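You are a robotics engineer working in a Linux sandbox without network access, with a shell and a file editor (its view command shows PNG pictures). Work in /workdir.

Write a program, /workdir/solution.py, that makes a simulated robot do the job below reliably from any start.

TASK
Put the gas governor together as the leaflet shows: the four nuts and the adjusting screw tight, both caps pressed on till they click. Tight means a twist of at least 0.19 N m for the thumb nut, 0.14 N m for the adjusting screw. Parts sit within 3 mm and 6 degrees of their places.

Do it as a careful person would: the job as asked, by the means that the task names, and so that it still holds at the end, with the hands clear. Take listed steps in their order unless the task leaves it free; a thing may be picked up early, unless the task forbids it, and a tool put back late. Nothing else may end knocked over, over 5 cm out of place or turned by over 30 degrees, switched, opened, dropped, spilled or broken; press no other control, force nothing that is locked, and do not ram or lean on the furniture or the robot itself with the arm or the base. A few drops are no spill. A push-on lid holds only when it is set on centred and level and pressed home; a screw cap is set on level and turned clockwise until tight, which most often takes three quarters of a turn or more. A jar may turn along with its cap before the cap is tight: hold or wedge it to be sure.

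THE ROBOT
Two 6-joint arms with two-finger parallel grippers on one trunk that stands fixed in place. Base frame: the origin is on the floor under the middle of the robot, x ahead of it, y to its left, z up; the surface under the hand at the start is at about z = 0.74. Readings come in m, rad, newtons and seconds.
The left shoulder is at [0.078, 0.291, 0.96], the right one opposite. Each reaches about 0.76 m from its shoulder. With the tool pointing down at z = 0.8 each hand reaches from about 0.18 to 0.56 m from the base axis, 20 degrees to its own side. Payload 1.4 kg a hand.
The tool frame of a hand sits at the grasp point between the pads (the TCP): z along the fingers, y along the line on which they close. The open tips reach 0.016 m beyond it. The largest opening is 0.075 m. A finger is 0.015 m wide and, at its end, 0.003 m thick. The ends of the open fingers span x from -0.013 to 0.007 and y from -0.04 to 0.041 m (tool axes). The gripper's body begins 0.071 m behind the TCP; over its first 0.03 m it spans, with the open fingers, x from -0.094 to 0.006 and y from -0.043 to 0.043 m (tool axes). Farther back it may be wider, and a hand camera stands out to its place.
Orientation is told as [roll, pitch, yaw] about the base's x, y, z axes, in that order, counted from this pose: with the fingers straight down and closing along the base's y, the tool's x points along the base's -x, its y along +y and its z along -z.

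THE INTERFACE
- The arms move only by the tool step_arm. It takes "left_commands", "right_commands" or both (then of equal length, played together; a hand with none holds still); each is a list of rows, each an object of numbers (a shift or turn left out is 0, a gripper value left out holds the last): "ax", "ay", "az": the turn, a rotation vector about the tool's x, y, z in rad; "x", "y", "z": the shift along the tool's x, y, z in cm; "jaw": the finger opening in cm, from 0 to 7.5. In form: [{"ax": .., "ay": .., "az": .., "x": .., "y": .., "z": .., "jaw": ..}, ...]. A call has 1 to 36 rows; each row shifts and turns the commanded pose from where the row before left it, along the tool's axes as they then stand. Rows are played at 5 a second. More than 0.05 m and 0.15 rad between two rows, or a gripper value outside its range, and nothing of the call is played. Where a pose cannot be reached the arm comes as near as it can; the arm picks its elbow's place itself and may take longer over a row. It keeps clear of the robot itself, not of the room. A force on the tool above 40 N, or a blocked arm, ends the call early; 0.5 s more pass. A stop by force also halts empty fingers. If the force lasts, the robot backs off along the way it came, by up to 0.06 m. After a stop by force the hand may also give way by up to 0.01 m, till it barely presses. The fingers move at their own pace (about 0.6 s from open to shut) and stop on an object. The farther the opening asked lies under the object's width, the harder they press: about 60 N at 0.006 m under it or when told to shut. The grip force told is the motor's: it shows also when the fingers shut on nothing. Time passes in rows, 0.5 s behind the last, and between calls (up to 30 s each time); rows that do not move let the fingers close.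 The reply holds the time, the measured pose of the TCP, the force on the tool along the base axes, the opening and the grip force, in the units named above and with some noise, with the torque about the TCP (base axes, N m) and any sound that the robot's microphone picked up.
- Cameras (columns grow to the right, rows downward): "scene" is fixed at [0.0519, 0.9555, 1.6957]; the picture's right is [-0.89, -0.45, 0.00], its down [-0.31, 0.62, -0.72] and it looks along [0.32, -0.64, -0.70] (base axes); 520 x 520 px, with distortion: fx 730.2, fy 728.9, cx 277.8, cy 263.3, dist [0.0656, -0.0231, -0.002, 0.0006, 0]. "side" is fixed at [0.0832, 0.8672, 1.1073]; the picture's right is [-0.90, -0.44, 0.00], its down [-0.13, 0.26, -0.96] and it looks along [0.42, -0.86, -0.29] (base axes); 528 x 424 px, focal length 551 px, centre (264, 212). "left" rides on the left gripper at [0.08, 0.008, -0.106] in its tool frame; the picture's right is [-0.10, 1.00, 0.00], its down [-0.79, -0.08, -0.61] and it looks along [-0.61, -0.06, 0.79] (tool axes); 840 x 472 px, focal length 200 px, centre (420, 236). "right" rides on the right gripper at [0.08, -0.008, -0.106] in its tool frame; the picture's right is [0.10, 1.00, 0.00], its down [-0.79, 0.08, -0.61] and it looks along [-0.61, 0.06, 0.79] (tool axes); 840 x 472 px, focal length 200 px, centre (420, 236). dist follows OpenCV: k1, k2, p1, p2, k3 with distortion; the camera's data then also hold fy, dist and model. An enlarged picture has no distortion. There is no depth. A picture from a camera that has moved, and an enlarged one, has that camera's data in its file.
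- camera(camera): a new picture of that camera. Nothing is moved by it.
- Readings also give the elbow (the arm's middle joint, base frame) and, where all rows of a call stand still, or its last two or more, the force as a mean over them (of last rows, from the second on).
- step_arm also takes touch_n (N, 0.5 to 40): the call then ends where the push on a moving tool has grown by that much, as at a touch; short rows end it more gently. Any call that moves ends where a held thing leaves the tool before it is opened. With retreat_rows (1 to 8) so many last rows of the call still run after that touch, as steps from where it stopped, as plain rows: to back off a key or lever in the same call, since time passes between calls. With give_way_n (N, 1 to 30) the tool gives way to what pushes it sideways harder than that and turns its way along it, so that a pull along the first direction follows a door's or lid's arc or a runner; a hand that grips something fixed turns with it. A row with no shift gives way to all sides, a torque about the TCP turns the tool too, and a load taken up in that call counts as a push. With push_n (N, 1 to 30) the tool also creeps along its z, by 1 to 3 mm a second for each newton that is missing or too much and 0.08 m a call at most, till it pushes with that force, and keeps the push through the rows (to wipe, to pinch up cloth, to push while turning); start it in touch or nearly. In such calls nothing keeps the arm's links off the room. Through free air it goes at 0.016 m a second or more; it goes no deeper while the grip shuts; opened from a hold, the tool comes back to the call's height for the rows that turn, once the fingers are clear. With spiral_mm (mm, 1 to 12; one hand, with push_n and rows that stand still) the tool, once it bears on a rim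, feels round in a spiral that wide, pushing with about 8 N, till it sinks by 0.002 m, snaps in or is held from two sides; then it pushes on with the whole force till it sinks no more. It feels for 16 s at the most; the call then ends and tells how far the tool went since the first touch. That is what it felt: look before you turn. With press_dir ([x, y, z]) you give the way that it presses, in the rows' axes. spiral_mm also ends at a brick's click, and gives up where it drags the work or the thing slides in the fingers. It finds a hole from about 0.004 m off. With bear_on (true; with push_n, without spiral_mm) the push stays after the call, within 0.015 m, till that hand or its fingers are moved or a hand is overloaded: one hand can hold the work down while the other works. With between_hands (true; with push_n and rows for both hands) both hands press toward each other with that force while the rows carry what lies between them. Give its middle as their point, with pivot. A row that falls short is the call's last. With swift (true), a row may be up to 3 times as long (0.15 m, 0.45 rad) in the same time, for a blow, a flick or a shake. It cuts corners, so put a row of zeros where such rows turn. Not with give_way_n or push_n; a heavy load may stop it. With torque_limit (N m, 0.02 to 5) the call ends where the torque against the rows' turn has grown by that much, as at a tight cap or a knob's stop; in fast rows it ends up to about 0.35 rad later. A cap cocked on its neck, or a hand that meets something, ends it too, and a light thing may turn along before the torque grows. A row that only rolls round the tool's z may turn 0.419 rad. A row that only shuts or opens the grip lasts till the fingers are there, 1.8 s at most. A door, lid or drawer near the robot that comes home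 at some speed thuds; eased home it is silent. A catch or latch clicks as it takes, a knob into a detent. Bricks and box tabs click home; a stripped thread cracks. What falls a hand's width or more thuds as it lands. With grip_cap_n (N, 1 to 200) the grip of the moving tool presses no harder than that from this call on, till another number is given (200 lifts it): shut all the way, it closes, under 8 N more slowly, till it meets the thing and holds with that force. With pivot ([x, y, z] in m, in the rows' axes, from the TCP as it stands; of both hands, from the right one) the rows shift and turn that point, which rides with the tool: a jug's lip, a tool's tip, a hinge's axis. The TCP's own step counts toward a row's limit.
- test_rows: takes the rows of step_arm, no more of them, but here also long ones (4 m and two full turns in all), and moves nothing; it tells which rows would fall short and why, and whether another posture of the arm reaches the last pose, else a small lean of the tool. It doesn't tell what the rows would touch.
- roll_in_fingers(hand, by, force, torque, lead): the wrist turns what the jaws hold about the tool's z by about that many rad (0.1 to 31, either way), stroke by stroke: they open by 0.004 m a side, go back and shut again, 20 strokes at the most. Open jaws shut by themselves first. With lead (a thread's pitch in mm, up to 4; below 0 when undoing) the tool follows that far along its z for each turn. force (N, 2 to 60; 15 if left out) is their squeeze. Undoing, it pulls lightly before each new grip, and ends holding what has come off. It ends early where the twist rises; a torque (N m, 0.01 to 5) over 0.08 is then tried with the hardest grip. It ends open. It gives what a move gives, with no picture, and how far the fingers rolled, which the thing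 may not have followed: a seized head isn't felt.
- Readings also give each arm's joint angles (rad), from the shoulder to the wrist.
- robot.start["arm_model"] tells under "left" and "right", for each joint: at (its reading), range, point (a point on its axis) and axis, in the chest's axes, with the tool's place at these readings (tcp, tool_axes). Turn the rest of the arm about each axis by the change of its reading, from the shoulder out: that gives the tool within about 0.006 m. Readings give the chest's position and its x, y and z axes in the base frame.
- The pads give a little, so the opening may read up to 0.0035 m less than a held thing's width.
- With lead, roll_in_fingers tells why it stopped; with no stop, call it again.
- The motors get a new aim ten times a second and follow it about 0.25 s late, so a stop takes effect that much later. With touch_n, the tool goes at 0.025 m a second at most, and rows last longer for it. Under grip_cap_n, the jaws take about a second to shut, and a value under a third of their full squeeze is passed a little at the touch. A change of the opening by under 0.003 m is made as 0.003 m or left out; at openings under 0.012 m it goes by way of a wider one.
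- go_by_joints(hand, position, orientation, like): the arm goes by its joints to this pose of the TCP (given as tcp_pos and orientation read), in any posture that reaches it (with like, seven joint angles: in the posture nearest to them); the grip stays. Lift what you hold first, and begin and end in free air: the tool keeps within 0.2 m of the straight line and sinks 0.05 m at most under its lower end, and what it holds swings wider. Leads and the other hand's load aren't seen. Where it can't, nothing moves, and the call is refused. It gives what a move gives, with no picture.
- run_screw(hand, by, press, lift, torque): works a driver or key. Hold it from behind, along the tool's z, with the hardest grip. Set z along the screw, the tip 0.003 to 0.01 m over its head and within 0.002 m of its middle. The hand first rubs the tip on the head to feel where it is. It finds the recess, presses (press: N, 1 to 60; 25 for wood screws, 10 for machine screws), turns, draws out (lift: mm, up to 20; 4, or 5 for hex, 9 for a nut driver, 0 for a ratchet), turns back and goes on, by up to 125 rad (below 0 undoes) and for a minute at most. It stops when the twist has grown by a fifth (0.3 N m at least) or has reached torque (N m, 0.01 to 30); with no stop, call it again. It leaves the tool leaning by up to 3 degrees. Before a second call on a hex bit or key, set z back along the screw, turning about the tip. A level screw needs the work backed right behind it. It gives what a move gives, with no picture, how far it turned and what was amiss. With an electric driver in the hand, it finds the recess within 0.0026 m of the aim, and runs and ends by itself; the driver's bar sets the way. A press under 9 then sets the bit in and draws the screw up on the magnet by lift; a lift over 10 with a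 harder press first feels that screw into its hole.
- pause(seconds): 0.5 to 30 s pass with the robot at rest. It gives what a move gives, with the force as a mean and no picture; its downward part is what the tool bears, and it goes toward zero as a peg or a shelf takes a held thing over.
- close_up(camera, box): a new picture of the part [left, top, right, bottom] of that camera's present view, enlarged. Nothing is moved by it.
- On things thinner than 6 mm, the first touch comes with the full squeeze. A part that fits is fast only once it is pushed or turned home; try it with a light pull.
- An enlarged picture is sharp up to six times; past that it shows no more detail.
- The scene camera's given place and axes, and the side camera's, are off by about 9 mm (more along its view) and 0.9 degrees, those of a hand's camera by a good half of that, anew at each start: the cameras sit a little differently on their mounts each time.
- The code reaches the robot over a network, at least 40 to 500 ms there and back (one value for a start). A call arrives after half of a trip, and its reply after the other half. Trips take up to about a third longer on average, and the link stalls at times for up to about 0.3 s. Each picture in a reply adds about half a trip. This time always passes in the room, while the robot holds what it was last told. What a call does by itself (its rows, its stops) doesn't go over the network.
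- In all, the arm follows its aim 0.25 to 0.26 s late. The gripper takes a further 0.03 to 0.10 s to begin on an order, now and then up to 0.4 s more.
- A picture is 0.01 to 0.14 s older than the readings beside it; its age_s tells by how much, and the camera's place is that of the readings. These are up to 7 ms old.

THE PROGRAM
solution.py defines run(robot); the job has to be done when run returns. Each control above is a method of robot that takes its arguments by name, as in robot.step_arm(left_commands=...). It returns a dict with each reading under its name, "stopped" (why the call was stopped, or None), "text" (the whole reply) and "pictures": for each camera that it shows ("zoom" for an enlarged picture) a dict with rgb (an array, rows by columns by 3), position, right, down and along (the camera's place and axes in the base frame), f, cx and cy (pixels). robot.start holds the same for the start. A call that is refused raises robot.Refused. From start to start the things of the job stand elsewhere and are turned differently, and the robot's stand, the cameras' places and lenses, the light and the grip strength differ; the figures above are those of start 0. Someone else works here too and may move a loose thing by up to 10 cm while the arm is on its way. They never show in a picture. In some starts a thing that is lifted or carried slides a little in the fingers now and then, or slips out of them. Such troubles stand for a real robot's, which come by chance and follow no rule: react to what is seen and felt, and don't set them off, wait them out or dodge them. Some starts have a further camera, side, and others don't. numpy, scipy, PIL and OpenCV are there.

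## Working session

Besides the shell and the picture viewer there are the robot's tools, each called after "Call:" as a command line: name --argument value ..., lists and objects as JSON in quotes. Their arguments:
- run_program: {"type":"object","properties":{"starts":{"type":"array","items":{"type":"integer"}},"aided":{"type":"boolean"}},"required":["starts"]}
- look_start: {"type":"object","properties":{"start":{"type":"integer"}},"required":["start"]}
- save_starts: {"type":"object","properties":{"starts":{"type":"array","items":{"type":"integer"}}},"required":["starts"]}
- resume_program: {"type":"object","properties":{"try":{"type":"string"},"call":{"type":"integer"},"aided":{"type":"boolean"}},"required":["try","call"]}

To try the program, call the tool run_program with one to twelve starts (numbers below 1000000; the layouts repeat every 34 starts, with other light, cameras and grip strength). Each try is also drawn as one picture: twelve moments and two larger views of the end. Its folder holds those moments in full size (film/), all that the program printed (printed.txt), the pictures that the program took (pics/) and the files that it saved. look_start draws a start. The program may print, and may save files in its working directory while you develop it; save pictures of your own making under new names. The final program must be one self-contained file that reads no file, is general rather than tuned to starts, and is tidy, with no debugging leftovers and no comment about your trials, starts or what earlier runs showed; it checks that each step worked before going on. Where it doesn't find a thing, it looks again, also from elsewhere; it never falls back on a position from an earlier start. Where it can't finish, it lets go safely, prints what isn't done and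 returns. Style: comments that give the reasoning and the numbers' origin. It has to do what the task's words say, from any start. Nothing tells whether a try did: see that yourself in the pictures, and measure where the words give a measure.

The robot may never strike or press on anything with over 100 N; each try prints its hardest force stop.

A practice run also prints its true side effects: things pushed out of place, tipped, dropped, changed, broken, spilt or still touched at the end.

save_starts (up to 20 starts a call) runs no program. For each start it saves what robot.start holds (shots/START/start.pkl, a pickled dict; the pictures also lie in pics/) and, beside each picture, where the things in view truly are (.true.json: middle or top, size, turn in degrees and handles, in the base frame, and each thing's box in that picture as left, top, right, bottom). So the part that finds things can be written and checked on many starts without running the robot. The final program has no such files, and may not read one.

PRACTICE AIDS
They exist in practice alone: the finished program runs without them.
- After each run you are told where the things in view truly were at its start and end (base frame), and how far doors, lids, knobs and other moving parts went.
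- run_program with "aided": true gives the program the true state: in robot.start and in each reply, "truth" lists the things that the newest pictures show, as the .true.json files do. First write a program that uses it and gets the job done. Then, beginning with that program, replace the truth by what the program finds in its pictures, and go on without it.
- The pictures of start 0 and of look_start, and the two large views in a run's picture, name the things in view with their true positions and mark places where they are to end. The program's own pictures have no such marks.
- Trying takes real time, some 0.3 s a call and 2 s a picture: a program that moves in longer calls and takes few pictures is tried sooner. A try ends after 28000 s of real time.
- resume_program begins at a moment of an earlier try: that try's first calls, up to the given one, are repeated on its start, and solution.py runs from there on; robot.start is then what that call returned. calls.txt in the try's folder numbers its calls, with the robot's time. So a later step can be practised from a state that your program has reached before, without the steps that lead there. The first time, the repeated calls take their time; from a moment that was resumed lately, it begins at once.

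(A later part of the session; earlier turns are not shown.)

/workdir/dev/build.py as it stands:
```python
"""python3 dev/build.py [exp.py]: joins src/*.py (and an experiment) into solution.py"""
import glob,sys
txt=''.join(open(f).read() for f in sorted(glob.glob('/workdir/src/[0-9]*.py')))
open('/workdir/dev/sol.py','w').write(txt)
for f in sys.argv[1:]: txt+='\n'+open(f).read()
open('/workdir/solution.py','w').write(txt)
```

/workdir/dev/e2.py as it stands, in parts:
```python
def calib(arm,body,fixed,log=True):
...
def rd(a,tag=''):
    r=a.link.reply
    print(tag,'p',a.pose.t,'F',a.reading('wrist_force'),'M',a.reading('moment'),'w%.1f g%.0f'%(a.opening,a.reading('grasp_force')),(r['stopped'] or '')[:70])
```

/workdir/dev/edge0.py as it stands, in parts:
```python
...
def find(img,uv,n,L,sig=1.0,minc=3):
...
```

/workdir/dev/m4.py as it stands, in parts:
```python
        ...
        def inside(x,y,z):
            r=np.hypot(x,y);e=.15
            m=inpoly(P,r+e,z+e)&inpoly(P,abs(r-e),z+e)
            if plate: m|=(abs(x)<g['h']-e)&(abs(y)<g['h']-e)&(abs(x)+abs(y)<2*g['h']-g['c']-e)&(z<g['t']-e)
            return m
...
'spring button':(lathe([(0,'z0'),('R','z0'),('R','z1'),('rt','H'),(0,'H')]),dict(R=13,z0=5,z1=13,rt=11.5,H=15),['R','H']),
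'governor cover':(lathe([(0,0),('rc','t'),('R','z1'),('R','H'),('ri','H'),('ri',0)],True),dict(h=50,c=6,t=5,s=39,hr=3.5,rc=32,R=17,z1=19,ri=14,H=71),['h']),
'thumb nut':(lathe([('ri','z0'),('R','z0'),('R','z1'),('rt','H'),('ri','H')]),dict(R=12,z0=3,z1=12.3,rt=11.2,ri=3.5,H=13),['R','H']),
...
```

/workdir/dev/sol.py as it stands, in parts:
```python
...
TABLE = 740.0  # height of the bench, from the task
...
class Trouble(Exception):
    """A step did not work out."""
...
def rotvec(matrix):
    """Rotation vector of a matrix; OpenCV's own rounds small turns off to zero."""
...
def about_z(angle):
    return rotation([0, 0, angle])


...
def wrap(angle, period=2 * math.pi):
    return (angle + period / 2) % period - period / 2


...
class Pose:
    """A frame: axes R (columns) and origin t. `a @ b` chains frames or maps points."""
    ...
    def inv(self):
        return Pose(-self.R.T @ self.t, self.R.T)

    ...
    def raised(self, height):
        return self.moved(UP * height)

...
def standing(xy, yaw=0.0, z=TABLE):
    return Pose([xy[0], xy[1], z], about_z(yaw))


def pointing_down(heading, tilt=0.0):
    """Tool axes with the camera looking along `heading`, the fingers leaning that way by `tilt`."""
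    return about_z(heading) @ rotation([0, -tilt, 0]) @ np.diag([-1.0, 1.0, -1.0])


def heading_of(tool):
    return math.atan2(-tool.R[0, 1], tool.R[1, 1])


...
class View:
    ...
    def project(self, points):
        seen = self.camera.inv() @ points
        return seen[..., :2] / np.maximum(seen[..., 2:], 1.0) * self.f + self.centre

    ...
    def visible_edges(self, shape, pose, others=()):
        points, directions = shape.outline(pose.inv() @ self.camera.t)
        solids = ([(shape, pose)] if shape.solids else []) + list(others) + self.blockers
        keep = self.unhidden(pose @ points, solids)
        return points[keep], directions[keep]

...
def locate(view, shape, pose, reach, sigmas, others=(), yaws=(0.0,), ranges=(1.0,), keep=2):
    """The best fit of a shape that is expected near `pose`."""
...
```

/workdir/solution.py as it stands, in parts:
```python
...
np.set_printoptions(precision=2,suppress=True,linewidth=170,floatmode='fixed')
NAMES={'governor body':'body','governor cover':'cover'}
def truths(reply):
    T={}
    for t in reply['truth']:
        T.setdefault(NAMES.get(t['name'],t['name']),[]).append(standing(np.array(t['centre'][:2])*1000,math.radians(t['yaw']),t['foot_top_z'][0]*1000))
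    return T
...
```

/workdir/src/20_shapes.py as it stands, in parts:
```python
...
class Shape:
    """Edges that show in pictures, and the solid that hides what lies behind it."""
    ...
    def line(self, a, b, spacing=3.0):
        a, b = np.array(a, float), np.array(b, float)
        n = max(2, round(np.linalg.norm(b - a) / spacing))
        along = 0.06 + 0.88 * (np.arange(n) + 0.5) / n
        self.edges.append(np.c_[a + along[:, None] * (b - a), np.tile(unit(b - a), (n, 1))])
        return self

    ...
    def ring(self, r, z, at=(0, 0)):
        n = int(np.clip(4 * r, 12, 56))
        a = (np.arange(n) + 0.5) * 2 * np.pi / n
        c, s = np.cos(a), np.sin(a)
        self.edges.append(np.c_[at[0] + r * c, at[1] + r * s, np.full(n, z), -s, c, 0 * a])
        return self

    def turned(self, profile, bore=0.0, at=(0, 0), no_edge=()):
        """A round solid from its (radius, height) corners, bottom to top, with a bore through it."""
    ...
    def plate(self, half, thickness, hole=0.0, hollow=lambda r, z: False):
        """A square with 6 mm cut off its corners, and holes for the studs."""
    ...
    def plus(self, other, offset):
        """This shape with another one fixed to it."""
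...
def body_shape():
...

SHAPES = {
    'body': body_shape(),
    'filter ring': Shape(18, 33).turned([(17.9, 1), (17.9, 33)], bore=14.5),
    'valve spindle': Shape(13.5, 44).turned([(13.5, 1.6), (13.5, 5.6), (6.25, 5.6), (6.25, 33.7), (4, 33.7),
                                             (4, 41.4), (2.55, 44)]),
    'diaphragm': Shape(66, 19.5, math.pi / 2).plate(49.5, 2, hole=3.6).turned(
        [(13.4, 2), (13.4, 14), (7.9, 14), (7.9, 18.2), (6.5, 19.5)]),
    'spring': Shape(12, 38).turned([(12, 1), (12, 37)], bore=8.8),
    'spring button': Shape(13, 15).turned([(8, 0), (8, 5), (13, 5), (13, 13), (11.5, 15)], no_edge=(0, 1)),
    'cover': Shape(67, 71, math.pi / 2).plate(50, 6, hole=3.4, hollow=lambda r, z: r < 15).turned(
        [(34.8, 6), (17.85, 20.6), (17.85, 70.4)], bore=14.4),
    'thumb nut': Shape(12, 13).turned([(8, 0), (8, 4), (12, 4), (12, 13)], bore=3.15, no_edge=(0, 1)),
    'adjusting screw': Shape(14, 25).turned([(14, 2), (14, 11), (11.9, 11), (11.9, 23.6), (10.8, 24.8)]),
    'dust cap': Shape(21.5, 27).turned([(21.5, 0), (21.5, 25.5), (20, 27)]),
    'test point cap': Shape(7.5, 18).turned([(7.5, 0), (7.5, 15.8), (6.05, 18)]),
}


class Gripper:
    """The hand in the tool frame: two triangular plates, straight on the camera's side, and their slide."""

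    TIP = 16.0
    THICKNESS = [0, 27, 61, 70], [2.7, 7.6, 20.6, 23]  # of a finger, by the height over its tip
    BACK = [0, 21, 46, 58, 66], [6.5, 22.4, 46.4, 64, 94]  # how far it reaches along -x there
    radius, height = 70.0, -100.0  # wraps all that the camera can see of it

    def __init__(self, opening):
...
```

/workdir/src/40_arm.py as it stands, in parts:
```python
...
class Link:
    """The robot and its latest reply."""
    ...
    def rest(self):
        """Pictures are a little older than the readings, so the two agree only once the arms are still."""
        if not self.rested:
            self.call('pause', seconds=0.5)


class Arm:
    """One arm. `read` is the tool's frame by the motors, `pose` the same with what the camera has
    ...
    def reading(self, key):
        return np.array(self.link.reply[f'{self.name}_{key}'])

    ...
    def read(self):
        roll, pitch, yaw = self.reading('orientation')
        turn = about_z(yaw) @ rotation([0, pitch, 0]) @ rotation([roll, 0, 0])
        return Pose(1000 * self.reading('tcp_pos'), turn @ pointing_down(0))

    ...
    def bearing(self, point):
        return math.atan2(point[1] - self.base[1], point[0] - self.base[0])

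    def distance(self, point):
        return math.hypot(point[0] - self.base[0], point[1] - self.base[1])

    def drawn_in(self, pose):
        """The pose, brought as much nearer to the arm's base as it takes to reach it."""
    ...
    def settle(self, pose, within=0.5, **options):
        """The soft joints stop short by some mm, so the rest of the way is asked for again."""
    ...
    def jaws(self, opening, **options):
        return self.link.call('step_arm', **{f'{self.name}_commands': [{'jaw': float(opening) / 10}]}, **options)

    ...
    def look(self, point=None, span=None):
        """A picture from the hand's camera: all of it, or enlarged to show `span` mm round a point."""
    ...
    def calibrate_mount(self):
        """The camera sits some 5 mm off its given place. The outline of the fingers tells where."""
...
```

```bash
cd /workdir && python3 - <<'E'
p='src/20_shapes.py'
s=open(p).read()
a=s.index("SHAPES = {");b=s.index("class Gripper:")
s=s[:a]+'''SHAPES = {
    'body': body_shape(),
    'filter ring': Shape(18.4, 33).turned([(18.4, 1.4), (18.4, 31.5), (18.05, 33)], bore=15.35,
                                          no_edge=(1,)).ring(14.05, 32.1),
    'valve spindle': Shape(13.5, 44).turned([(13.45, 1.9), (13.45, 5.8), (6.2, 5.8), (6.2, 33.8), (3.95, 33.8),
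                                             (3.95, 41.4), (2.5, 44)]),
    'diaphragm': Shape(66, 19.5, math.pi / 2).plate(49.5, 2, hole=3.6).turned(
        [(13.4, 2), (13.4, 14), (7.9, 14), (7.9, 17.8), (6.45, 19.5)]),
    'spring': Shape(12, 38).turned([(11.55, 1.7), (11.55, 36.3)], bore=8.5),
    'spring button': Shape(13, 15).turned([(8, 0), (8, 5), (13, 5), (13, 13), (11.5, 15)], no_edge=(0, 1)),
    'cover': Shape(67, 71, math.pi / 2).plate(50, 6, hole=3.3, hollow=lambda r, z: r < 15).turned(
        [(34.8, 6), (17.85, 20.7), (17.85, 70.5)], bore=14.3),
    'thumb nut': Shape(12.6, 13).turned([(8, 0), (8, 4.3), (12.6, 4.3), (12.6, 11.5), (12.1, 12.25), (11.75, 13)],
                                        bore=4.1, no_edge=(0, 1, 3)).ring(3.28, 12),
    'adjusting screw': Shape(14.4, 25).turned([(14.4, 1.4), (14.4, 10.9), (12.6, 10.9), (12.6, 23), (12.15, 23.9),
                                               (11, 25)], no_edge=(2, 3)),
    'dust cap': Shape(21.6, 27).turned([(21.55, 0), (21.55, 25.4), (20, 27)]),
    'test point cap': Shape(7.5, 18).turned([(7.5, 0.3), (7.5, 16), (6, 18)]),
}


'''+s[b:]
open(p,'w').write(s)
E
cat > src/50_bench.py <<'E'


# ---------------------------------------------------------------- what stands on the bench

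class Thing:
    def __init__(self, name, pose):
        self.name, self.shape, self.pose = name, SHAPES[name], pose

    @property
    def posts(self):
        posts = np.array(self.shape.posts, float)
        return np.insert(self.pose @ posts[:, [0, 1, 3]], 2, posts[:, 2], 1)


def clearance(points, things):
    """The least room that points have beside or above things; negative where they are in one."""
    if not things:
        return 1000.0
    posts = np.vstack([thing.posts for thing in things])
    low, high = points.min(0), points.max(0)
    posts = posts[np.all(abs(posts[:, :2] - (low + high)[:2] / 2) < (high - low)[:2] / 2 + posts[:, 2:3] + 40, 1)]
    points = points[points[:, 2] < posts[:, 3].max(initial=0) + 40]
    beside = np.hypot(points[:, :1] - posts[:, 0], points[:, 1:2] - posts[:, 1]) - posts[:, 2]
    return np.maximum(beside, points[:, 2:] - posts[:, 3]).min(initial=40.0)


class Bench:
    """The loose things, and a map of the free mat: its edges, the leaflet and the bins bound it."""

    CELL, CORNER, CELLS = 4.0, np.array([0.0, -900.0]), (250, 450)

    def __init__(self):
        self.things = []
        self.inside = np.full(self.CELLS, 100.0)  # how far each cell lies within the mat

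    def within_mat(self, points):
        cells = np.clip(((np.asarray(points)[..., :2] - self.CORNER) / self.CELL).astype(int),
                        0, np.array(self.CELLS) - 1)
        return self.inside[cells[..., 0], cells[..., 1]]

    def others(self, *things):
        return [thing for thing in self.things if thing not in things]

    def ceiling(self, but=None):
        return TABLE + 16 + max([0] + [thing.shape.height for thing in self.others(but)])
E
cat > src/60_handling.py <<'E'


# ---------------------------------------------------------------- picking up and setting down

class Lost(Trouble):
    """A thing is not where it was thought to be."""


# For each part: its width where it is gripped, the height of the fingertips over its foot, and the
# squeeze (N). The tips stay just above any shoulder, and high enough to clear the governor.
HOLDS = {
    'body': (6.0, 50.0, 200), 'filter ring': (36.0, 25.0, 25), 'valve spindle': (8.0, 35.5, 40),
    'diaphragm': (27.0, 5.0, 45), 'spring': (24.0, 22.0, 25), 'spring button': (26.0, 5.5, 25),
    'cover': (36.0, 36.0, 200), 'thumb nut': (24.0, 4.0, 30), 'adjusting screw': (24.0, 13.5, 30),
    'dust cap': (43.0, 11.0, 25), 'test point cap': (15.0, 7.0, 25),
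}
TILTS = np.radians([0, 12, 22, 30, 37, 43, 48])  # beyond the last one the camera meets the bench


class Grasp:
    def __init__(self, arm, thing, at, heading, tilt, gap):
        width, tip, self.squeeze = HOLDS[thing.name]
        self.arm, self.thing, self.tilt, self.opening = arm, thing, tilt, width + 2 * gap
        self.rise = thing.shape.height - tip + 14
        # The part's axis crosses the pads 5 mm behind their tips, whose lower corner is at `tip`.
        axes = pointing_down(heading, tilt)
        spot = thing.pose @ [*at, tip + 5 * math.cos(tilt) + 6 * math.sin(tilt)]
        self.grip = Pose(spot - axes @ [0, 0, Gripper.TIP - 5], axes).inv() @ thing.pose
        self.score = None

    @property
    def pose(self):
        return self.thing.pose @ self.grip.inv()


class Handler:
    def __init__(self, robot):
        self.link = Link(robot)
        self.arms = [Arm(self.link, 'left'), Arm(self.link, 'right')]
        self.bench = Bench()
        self.reserved = []  # stand-ins for places that have to stay free
        self.active = None

    # moving about

    def move(self, arm, pose, **options):
        if arm.line(pose, **options)['stopped']:
            raise Trouble(f'the {arm.name} arm met something on its way')

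    def above(self, arm, pose, ceiling=None):
        """The pose lifted until the fingers and their load clear everything on the bench."""
        lowest = (pose @ [0, 0, Gripper.TIP])[2] - 5
        if arm.held:
            load = pose @ arm.grip
            lowest = min(lowest, load.t[2] - arm.held.shape.radius * math.sin(load.lean))
        return arm.drawn_in(pose.raised(max(0.0, (ceiling or self.bench.ceiling(arm.held)) - lowest)))

    def travel(self, arm, goal, opening=None):
        """Goes up, across and down, after getting the other arm out of the way."""
        if self.active not in (None, arm):
            self.park(self.active)
        self.active = arm
        for pose in self.above(arm, arm.pose), self.above(arm, goal), goal:
            step = arm.pose.inv() @ pose
            if np.linalg.norm(step.t) > 4 or np.linalg.norm(rotvec(step.R)) > 0.03:
                self.move(arm, pose, opening=opening)
                opening = None
        if opening is not None:
            arm.jaws(opening)

    def park(self, arm):
        self.active = None
        self.travel(arm, Pose([250, 430 * arm.side, 950], pointing_down(0.6 * arm.side)))
        self.active = None

    def room(self, arm, pose, opening, rise, things):
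        """The least room that the hand has at a pose and on its way there from above (mm), and the
        least margin of the joints (rad)."""
        hover = pose.raised(rise)
        margin = min(arm.margin(pose), arm.margin(hover))
        if margin < 0.015:
            return -100.0, margin
        hull = Gripper(opening).hull()
        points, top = pose @ hull, self.above(arm, hover)
        path = np.vstack([points, hover.moved((top.t - hover.t) / 2) @ hull, hover @ hull])
        camera = points[hull[:, 0] > 40]
        # The robot's own beam ends at x = 170. Whatever bounds the mat ahead is taken to lean back
        # like the leaflet, by at least 0.4 mm for each mm of height.
        ahead = points[points[:, 0] > max(pose.t[0] - 30, 380)]
        bounds = self.bench.within_mat(ahead) + 0.4 * (ahead[:, 2] - TABLE)
        return min(clearance(path, things), camera[:, 2].min() - TABLE, points[:, 0].min() - 172,
                   bounds.min(initial=100)), margin

    def grasps(self, thing, arms, tilts, things):
        """All ways to take a thing that leave the hand 3 mm of room, the best first."""
        found = []
        for arm in arms:
            if thing.name == 'body':
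                # It hangs level from a stud only if the jaws close along the line to its middle.
                ways = [(stud, thing.pose.yaw + math.atan2(stud[1], stud[0]) + side * math.pi / 2 + slack)
                        for stud in STUDS for side in (1, -1) for slack in (0, -0.2, 0.2)]
            else:
                ways = [((0, 0), arm.bearing(thing.pose.t) + turn) for turn in np.radians(np.arange(-105, 106, 15))]
            for at, heading in ways:
                roll = abs(wrap(heading - arm.bearing(thing.pose.t)))
                for tilt in tilts if arm.distance(thing.pose.t) < 740 else ():
                    grasp = Grasp(arm, thing, at, heading, tilt, 6.0)
                    room, margin = self.room(arm, grasp.pose, grasp.opening, grasp.rise, things)
                    if room > 3:
                        grasp.score = min(room, 14) + 50 * min(margin, 0.12) - 12 * tilt - 1.5 * roll
                        found.append(grasp)
        return sorted(found, key=lambda grasp: -grasp.score)

    # seeing

    def observe(self, arm, thing, reach=20.0):
        """Measures a standing thing afresh. Its height is left free, as the arm is a few mm off in that too."""
        shape = thing.shape
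        view = arm.look(thing.pose @ [0, 0, shape.height / 2], math.hypot(shape.radius, shape.height / 2) + reach / 2)
        others = [(other.shape, other.pose) for other in self.bench.others(thing, arm.held)]
        if arm.held and arm.held is not thing:
            others.append((arm.held.shape, arm.pose @ arm.grip))
        fit = locate(view, shape, standing(thing.pose.t, thing.pose.yaw, thing.pose.t[2]), reach,
                     [5, 5, 2, 0.006, 0.006, 0.1 if shape.symmetry else 1e-4], others,
                     yaws=(-0.05, 0, 0.05) if shape.symmetry else (0,), ranges=(0.975, 1, 1.025))
        log('observe', thing.name, fit, fit.pose.t - thing.pose.t, view, [(shape, fit.pose, others)])
        if fit.support < 0.45:
            raise Lost(f'the {thing.name} is not where it was')
        moved = np.linalg.norm(fit.pose.t - thing.pose.t)
        thing.pose = Pose(fit.pose.t, about_z(fit.pose.yaw))
        return moved

    def inspect(self, arm):
        """Measures how the held thing lies in the fingers."""
        thing, shape = arm.held, arm.held.shape
        self.link.rest()
        if abs(arm.opening - HOLDS[thing.name][0]) > 4:
            arm.held = None
            raise Lost(f'the {thing.name} is not in the fingers')
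        expected = arm.pose @ arm.grip
        view = arm.look(expected @ [0, 0, shape.height / 2], math.hypot(shape.radius, shape.height / 2) + 3)
        fit = locate(view, shape, expected, 7, [2, 2, 1.5, 0.03, 0.03, 0.1 if shape.symmetry else 1e-4],
                     yaws=(-0.05, 0, 0.05) if shape.symmetry else (0,), ranges=(0.98, 1, 1.02))
        seen = arm.pose.inv() @ fit.pose
        log('inspect', thing.name, fit, np.r_[seen.t - arm.grip.t, np.degrees(rotvec(seen.R @ arm.grip.R.T))], view,
            [(shape, fit.pose)])
        if fit.support < 0.4:
            raise Trouble(f'the {thing.name} has shifted in the fingers')
        arm.grip = seen

    # taking and leaving

    def pick(self, grasp):
        arm, thing = grasp.arm, grasp.thing
        self.travel(arm, grasp.pose.raised(grasp.rise), grasp.opening)
        if self.observe(arm, thing) > 12:
            raise Lost(f'the {thing.name} has moved')
        arm.settle(grasp.pose.raised(grasp.rise - 8), 0.8)
        self.observe(arm, thing, 6)
        if arm.settle(grasp.pose, 0.8, stride=4, touch_n=10)['stopped']:
            self.move(arm, arm.pose.raised(grasp.rise))
            raise Lost(f'the fingers met something at the {thing.name}')
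        arm.jaws(0, grip_cap_n=grasp.squeeze)
        rd(arm, 'shut')
        arm.held, arm.grip = thing, arm.pose.inv() @ thing.pose
        self.move(arm, arm.pose.raised(12), stride=4)
        self.inspect(arm)

    def release(self, arm, gap=4.0):
        """Opens a little and draws the fingers straight up, clear of the thing."""
        thing, (width, tip, _) = arm.held, HOLDS[arm.held.name]
        thing.pose, arm.held = arm.pose @ arm.grip, None
        arm.jaws(max(width + 2 * gap, 15))
        self.move(arm, arm.drawn_in(arm.pose.raised(thing.shape.height - tip + 14)), stride=8)

    def lower(self, arm, pose, force):
        """Sinks slowly toward a pose until something bears `force`. Returns how far above it the tool ends."""
        arm.line(pose, stride=1.5, touch_n=force)
        rd(arm, 'lower')
        return arm.pose.t[2] - pose.t[2]

    def set_down(self, arm, place):
        thing = arm.held
        self.travel(arm, (place @ arm.grip.inv()).raised(12))
        self.inspect(arm)
        arm.settle((place @ arm.grip.inv()).raised(7), 1.5)
        self.lower(arm, (place @ arm.grip.inv()).raised(-8), 9 if thing.name == 'body' else 4)
        self.release(arm)
        thing.pose = standing(thing.pose.t, thing.pose.yaw)
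        self.observe(arm, thing)

    def free_place(self, arm, grip, thing, takers):
        """Where `arm`, with this grip, can set a thing down so that one of `takers` gets it from above."""
        things = self.bench.others(thing) + self.reserved
        posts = np.vstack([other.posts for other in things])
        spots = np.mgrid[260:560:15, -560:560:15].reshape(2, -1).T.astype(float)
        free = (np.linalg.norm(spots[:, None] - posts[:, :2], axis=2) - posts[:, 2]).min(1) - thing.shape.radius
        free = np.minimum(free, self.bench.within_mat(spots) - thing.shape.radius)
        reach = np.min([abs(np.linalg.norm(spots - taker.base, axis=1) - 360) for taker in takers], 0)
        way = np.linalg.norm(spots - thing.pose.t[:2], axis=1)
        cost = np.maximum(45 - free, 0) * 4 + np.maximum(reach - 70, 0) * 3 + 0.2 * way
        width, tip, _ = HOLDS[thing.name]
        for spot in spots[np.argsort(cost + 1e6 * (free < 18))][:150]:
            for turn in (0, 0.4, -0.4, 0.8, -0.8, 1.3, -1.3):
                place = standing(spot, arm.bearing(spot) + turn - heading_of(grip.inv()))
                if self.room(arm, place @ grip.inv(), width + 8, thing.shape.height - tip + 14, things)[0] > 7:
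                    return place
        raise Trouble(f'there is no room to set the {thing.name} down')

    def shift(self, thing, takers):
        """Brings a thing to a free place where one of `takers` can take it from straight above."""
        grasps = self.grasps(thing, self.arms, TILTS, self.bench.others(thing))
        if not grasps:
            raise Trouble(f'the {thing.name} is out of reach')
        self.pick(grasps[0])
        arm = grasps[0].arm
        self.set_down(arm, self.free_place(arm, arm.grip, thing, takers))

    def fetch(self, thing, takers):
        """Returns the one of `takers` that then holds the thing from straight above."""
        for _ in range(3):
            grasps = self.grasps(thing, takers, TILTS[:1], self.bench.others(thing))
            if grasps:
                self.pick(grasps[0])
                return grasps[0].arm
            self.shift(thing, takers)
        raise Trouble(f'the {thing.name} could not be brought within reach')
E
cat > dev/dbg.py <<'E'
import pickle as _pk, time as _time, os as _os
from PIL import Image as _Im
np.set_printoptions(precision=2,suppress=True,linewidth=170,floatmode='fixed')
NAMES={'governor body':'body','governor cover':'cover'}
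def truths(reply):
    T={}
    for t in reply['truth']:
        T.setdefault(NAMES.get(t['name'],t['name']),[]).append(standing(np.array(t['centre'][:2])*1000,math.radians(t['yaw']),t['foot_top_z'][0]*1000))
    return T
def overlay(view,items):
    im=view.rgb.copy()
    for shape,pose,*others in items:
        pts,_=view.visible_edges(shape,pose,others[0] if others else ())
        for u,w in view.project(pose@pts):
            if abs(u)<3000 and abs(w)<3000: cv2.circle(im,(int(round(u*8)),int(round(w*8))),9,(255,0,255),-1,cv2.LINE_AA,3)
    return im
_N=[0];_LOG=[None]
def say(*a):
    if _LOG[0] is None: _LOG[0]=open('log.txt','w',buffering=1)
    print(*a,file=_LOG[0])
def log(tag,name,fit,delta,view=None,items=()):
    _N[0]+=1
    say('#%d'%_N[0],tag,name,'%.2f/%d'%(fit.support,fit.shown),delta)
    if view is not None:
        _os.makedirs('dbg',exist_ok=True)
        _Im.fromarray(overlay(view,items)).save('dbg/%03d.jpg'%_N[0],quality=85)
def rd(a,tag=''):
    r=a.link.reply;t=r['text'];i=t.lower().find('sound')
    say('t%.0f'%r['time_s'],a.name[0],tag,'p',a.pose.t,'F',a.reading('wrist_force'),'M',a.reading('moment'),'w%.1f g%.0f'%(a.opening,a.reading('grasp_force')),(r['stopped'] or '')[:90],t[i:i+100] if i>=0 else '')
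E
python3 - <<'E'
s=open('/workdir/dev/e2.py').read()
open('/workdir/dev/e2.py','w').write(s[:s.index('def rd(')])
E
cat > dev/e6.py <<'E'
SEATS={'filter ring':(12,38+1),'valve spindle':(12,45),'diaphragm':(46,70),'spring':(60,65.5),'spring button':(93,98),'cover':(48,108)}
def stub(robot):
    H=Handler(robot);T=truths(robot.start);body=T['body'][0]
    for a in H.arms: H.park(a)
    for a in H.arms:
        a.calibrate_mount();a.jaws(75);calib(a,body,True,False);H.park(a)
    for n,ps in T.items():
        if n in SHAPES: H.bench.things+=[Thing(n,standing(p.t,p.yaw)) for p in ps]
    return H
def tr(H,name):
    r=H.link.robot.camera(camera='scene');r2=H.link.robot.camera(camera=H.active.name)
    seen={str(t):t for t in r['truth']+r2['truth']}
    for t in seen.values():
        if name in t['name']: say('   truth',t['name'],t['centre'],t['yaw'],t['tilt'],t['foot_top_z'])
def hover_over(H,arm,gov,at,z,heading):
    th=arm.held
    def tool(z):
        yaw=heading-heading_of(arm.grip.inv())
        if th.shape.symmetry: yaw=yaw+wrap(gov.pose.yaw-yaw,th.shape.symmetry)
        return Pose(gov.pose@[*at,z],about_z(yaw))@arm.grip.inv()
    say('margin',arm.margin(tool(z+8)))
    H.travel(arm,tool(z+8));H.inspect(arm)
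    for i in range(3):
        try: m=H.observe(arm,gov,6)
        except Lost: say('not seen');m=0
        arm.settle(tool(z+4))
        if m<.6: break
    return tool
def mount(H,gov,name,arms):
    th=[t for t in H.bench.things if t.name==name][0];seat,entry=SEATS[name]
    arm=H.fetch(th,arms)
    tool=hover_over(H,arm,gov,(0,0),entry,arm.bearing(gov.pose.t))
    short=H.lower(arm,tool(seat+(3 if name=='filter ring' else -2)),5);say(name,'ends at',(gov.pose.inv()@arm.pose@arm.grip).t)
    H.release(arm,3)
    H.bench.things.remove(th)
    v=arm.look(th.pose@[0,0,th.shape.height/2],th.shape.radius+25);others=[(gov.shape,gov.pose)]
    f=locate(v,th.shape,Pose(gov.pose@[0,0,seat],about_z(th.pose.yaw)),5,[2,2,2,.03,.03,.02 if th.shape.symmetry else 1e-4],others,ranges=(.98,1,1.02))
    log('seated',name,f,(gov.pose.inv()@f.pose).t,v,[(th.shape,f.pose,others)])
    gov.shape=gov.shape.plus(th.shape,(0,0,seat));tr(H,name)
def run(robot):
    H=stub(robot);gov=[t for t in H.bench.things if t.name=='body'][0];L,R=H.arms
    try:
        for name in SEATS: mount(H,gov,name,[L])
    finally:
        for a in H.arms: a.link=None
        _pk.dump((H.arms[0].__dict__,H.arms[1].__dict__,[(t.name,t.pose.t,t.pose.R) for t in H.bench.things]),open('state.pkl','wb')) if 0 else 0
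E
python3 dev/build.py dev/dbg.py dev/e2.py dev/e6.py
```

```text
(no output)
```

Call:
run_program --starts '[1]' --aided true

```text
start 1: the program crashed; ended at 183 s after 133 calls; force stops 0; side effects: gv diaphragm is still touched; picture: runs/014_start1/film.png
truly, at the start (base frame, m): governor body middle [0.393, 0.178, 0.775], turned 1.0 degrees; filter ring middle [0.526, 0.104, 0.756], turned 89.0 degrees; valve spindle middle [0.354, 0.289, 0.762], turned 125.0 degrees; diaphragm middle [0.517, 0.475, 0.75], turned 162.0 degrees; spring middle [0.399, 0.414, 0.759], turned -131.0 degrees; spring button middle [0.325, 0.46, 0.747], turned 71.0 degrees; governor cover middle [0.559, -0.095, 0.775], turned -9.0 degrees; thumb nut middle [0.523, 0.174, 0.746], turned -158.0 degrees; thumb nut middle [0.431, 0.035, 0.746], turned -108.0 degrees; thumb nut middle [0.635, 0.248, 0.746], turned -136.0 degrees; thumb nut middle [0.495, 0.024, 0.746], turned 76.0 degrees; adjusting screw middle [0.332, -0.098, 0.752], turned 24.0 degrees; dust cap middle [0.657, 0.117, 0.753], turned -80.0 degrees; test point cap middle [0.488, 0.344, 0.749], turned 53.0 degrees
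truly, at the end (base frame, m): governor body middle [0.393, 0.178, 0.775], turned 1.0 degrees; filter ring middle [0.392, 0.179, 0.768], turned 168.0 degrees; valve spindle middle [0.392, 0.18, 0.774], turned 107.0 degrees; diaphragm middle [0.518, 0.476, 0.762], turned 162.0 degrees; spring middle [0.399, 0.414, 0.759], turned -131.0 degrees; spring button middle [0.325, 0.46, 0.747], turned 71.0 degrees; governor cover middle [0.559, -0.095, 0.775], turned -9.0 degrees; thumb nut middle [0.523, 0.174, 0.746], turned -158.0 degrees; thumb nut middle [0.431, 0.035, 0.746], turned -108.0 degrees; thumb nut middle [0.635, 0.248, 0.746], turned -136.0 degrees; thumb nut middle [0.495, 0.024, 0.746], turned 76.0 degrees; adjusting screw middle [0.332, -0.098, 0.752], turned 24.0 degrees; dust cap middle [0.657, 0.117, 0.753], turned -80.0 degrees; test point cap middle [0.488, 0.344, 0.749], turned 53.0 degrees; swirl disc rest middle [0.495, 0.82, 0.745], turned -90.0 degrees; swirl disc middle [0.495, 0.82, 0.791], turned -90.0 degrees
Traceback (most recent call last):
  File "solution.py", line 1067, in run
    for name in SEATS: mount(H,gov,name,[L])
                       ~~~~~^^^^^^^^^^^^^^^^
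  File "solution.py", line 1055, in mount
    arm=H.fetch(th,arms)
  File "solution.py", line 965, in fetch
    self.pick(grasps[0])
    ~~~~~~~~~^^^^^^^^^^^
  File "solution.py", line 908, in pick
    self.inspect(arm)
    ~~~~~~~~~~~~^^^^^
  File "solution.py", line 880, in inspect
    raise Lost(f'the {thing.name} is not in the fingers')
<run_path>.Lost: the diaphragm is not in the fingers
```

```bash
cd /workdir && cut -c1-190 $(ls -d runs/*/ | tail -1)log.txt
```

```text
#1 observe filter ring 0.73/223 [-0.77 -2.07  0.07]
#2 observe filter ring 0.69/223 [ 0.39 -0.04  0.37]
t96 l shut p [526.22 102.11 781.57] F [0.40 0.20 0.40] M [0.03 0.02 0.04] w34.8 g20  
#3 inspect filter ring 0.59/201 [ 0.12  0.76 -1.18 -0.41 -0.03 -0.00]
margin 0.615921036801848
#4 inspect filter ring 0.64/201 [-0.18  0.01  0.18 -0.03 -0.21  0.00]
#5 observe body 0.72/409 [-0.62  0.36 -0.06]
#6 observe body 0.70/397 [0.11 0.11 0.33]
t117 l lower p [392.39 178.49 794.88] F [-0.10  0.10 -0.20] M [-0.01  0.01 -0.03] w34.8 g21  
filter ring ends at [ 0.14 -0.16 14.47]
#7 seated filter ring 0.71/183 [-0.17 -0.11 11.52]
   truth filter ring [0.393, 0.179, 0.768] 168.0 0 [0.752, 0.785]
#8 observe valve spindle 0.73/174 [-0.93  0.47 -0.32]
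#9 observe valve spindle 0.72/174 [ 0.02  0.04 -0.23]
t137 l shut p [353.39 290.15 791.30] F [ 0.10  0.90 -0.10] M [-0.02  0.01  0.03] w6.7 g47  
#10 inspect valve spindle 0.74/135 [-0.22  0.32 -0.45  0.50 -0.25 -0.00]
margin 0.5594745898513961
#11 inspect valve spindle 0.75/136 [-0.23  0.15  0.74 -0.25  0.47  0.00]
#12 observe body 0.63/530 [-0.02  0.29 -0.18]
t156 l lower p [391.31 178.54 804.78] F [-1.90  0.50 -0.40] M [-0.02  0.02 -0.01] w6.7 g47  
valve spindle ends at [-0.69 -0.40 12.54]
#13 seated valve spindle 0.66/101 [-2.25  1.34 14.55]
   truth valve spindle [0.392, 0.18, 0.774] 107.0 0 [0.752, 0.796]
#14 observe diaphragm 0.56/321 [-1.48  0.21  0.08]
#15 observe diaphragm 0.55/320 [0.10 0.16 0.43]
t180 l shut p [516.75 475.41 762.50] F [-3.70 -1.10 -0.20] M [-0.01 -0.05  0.01] w19.4 g25  
```

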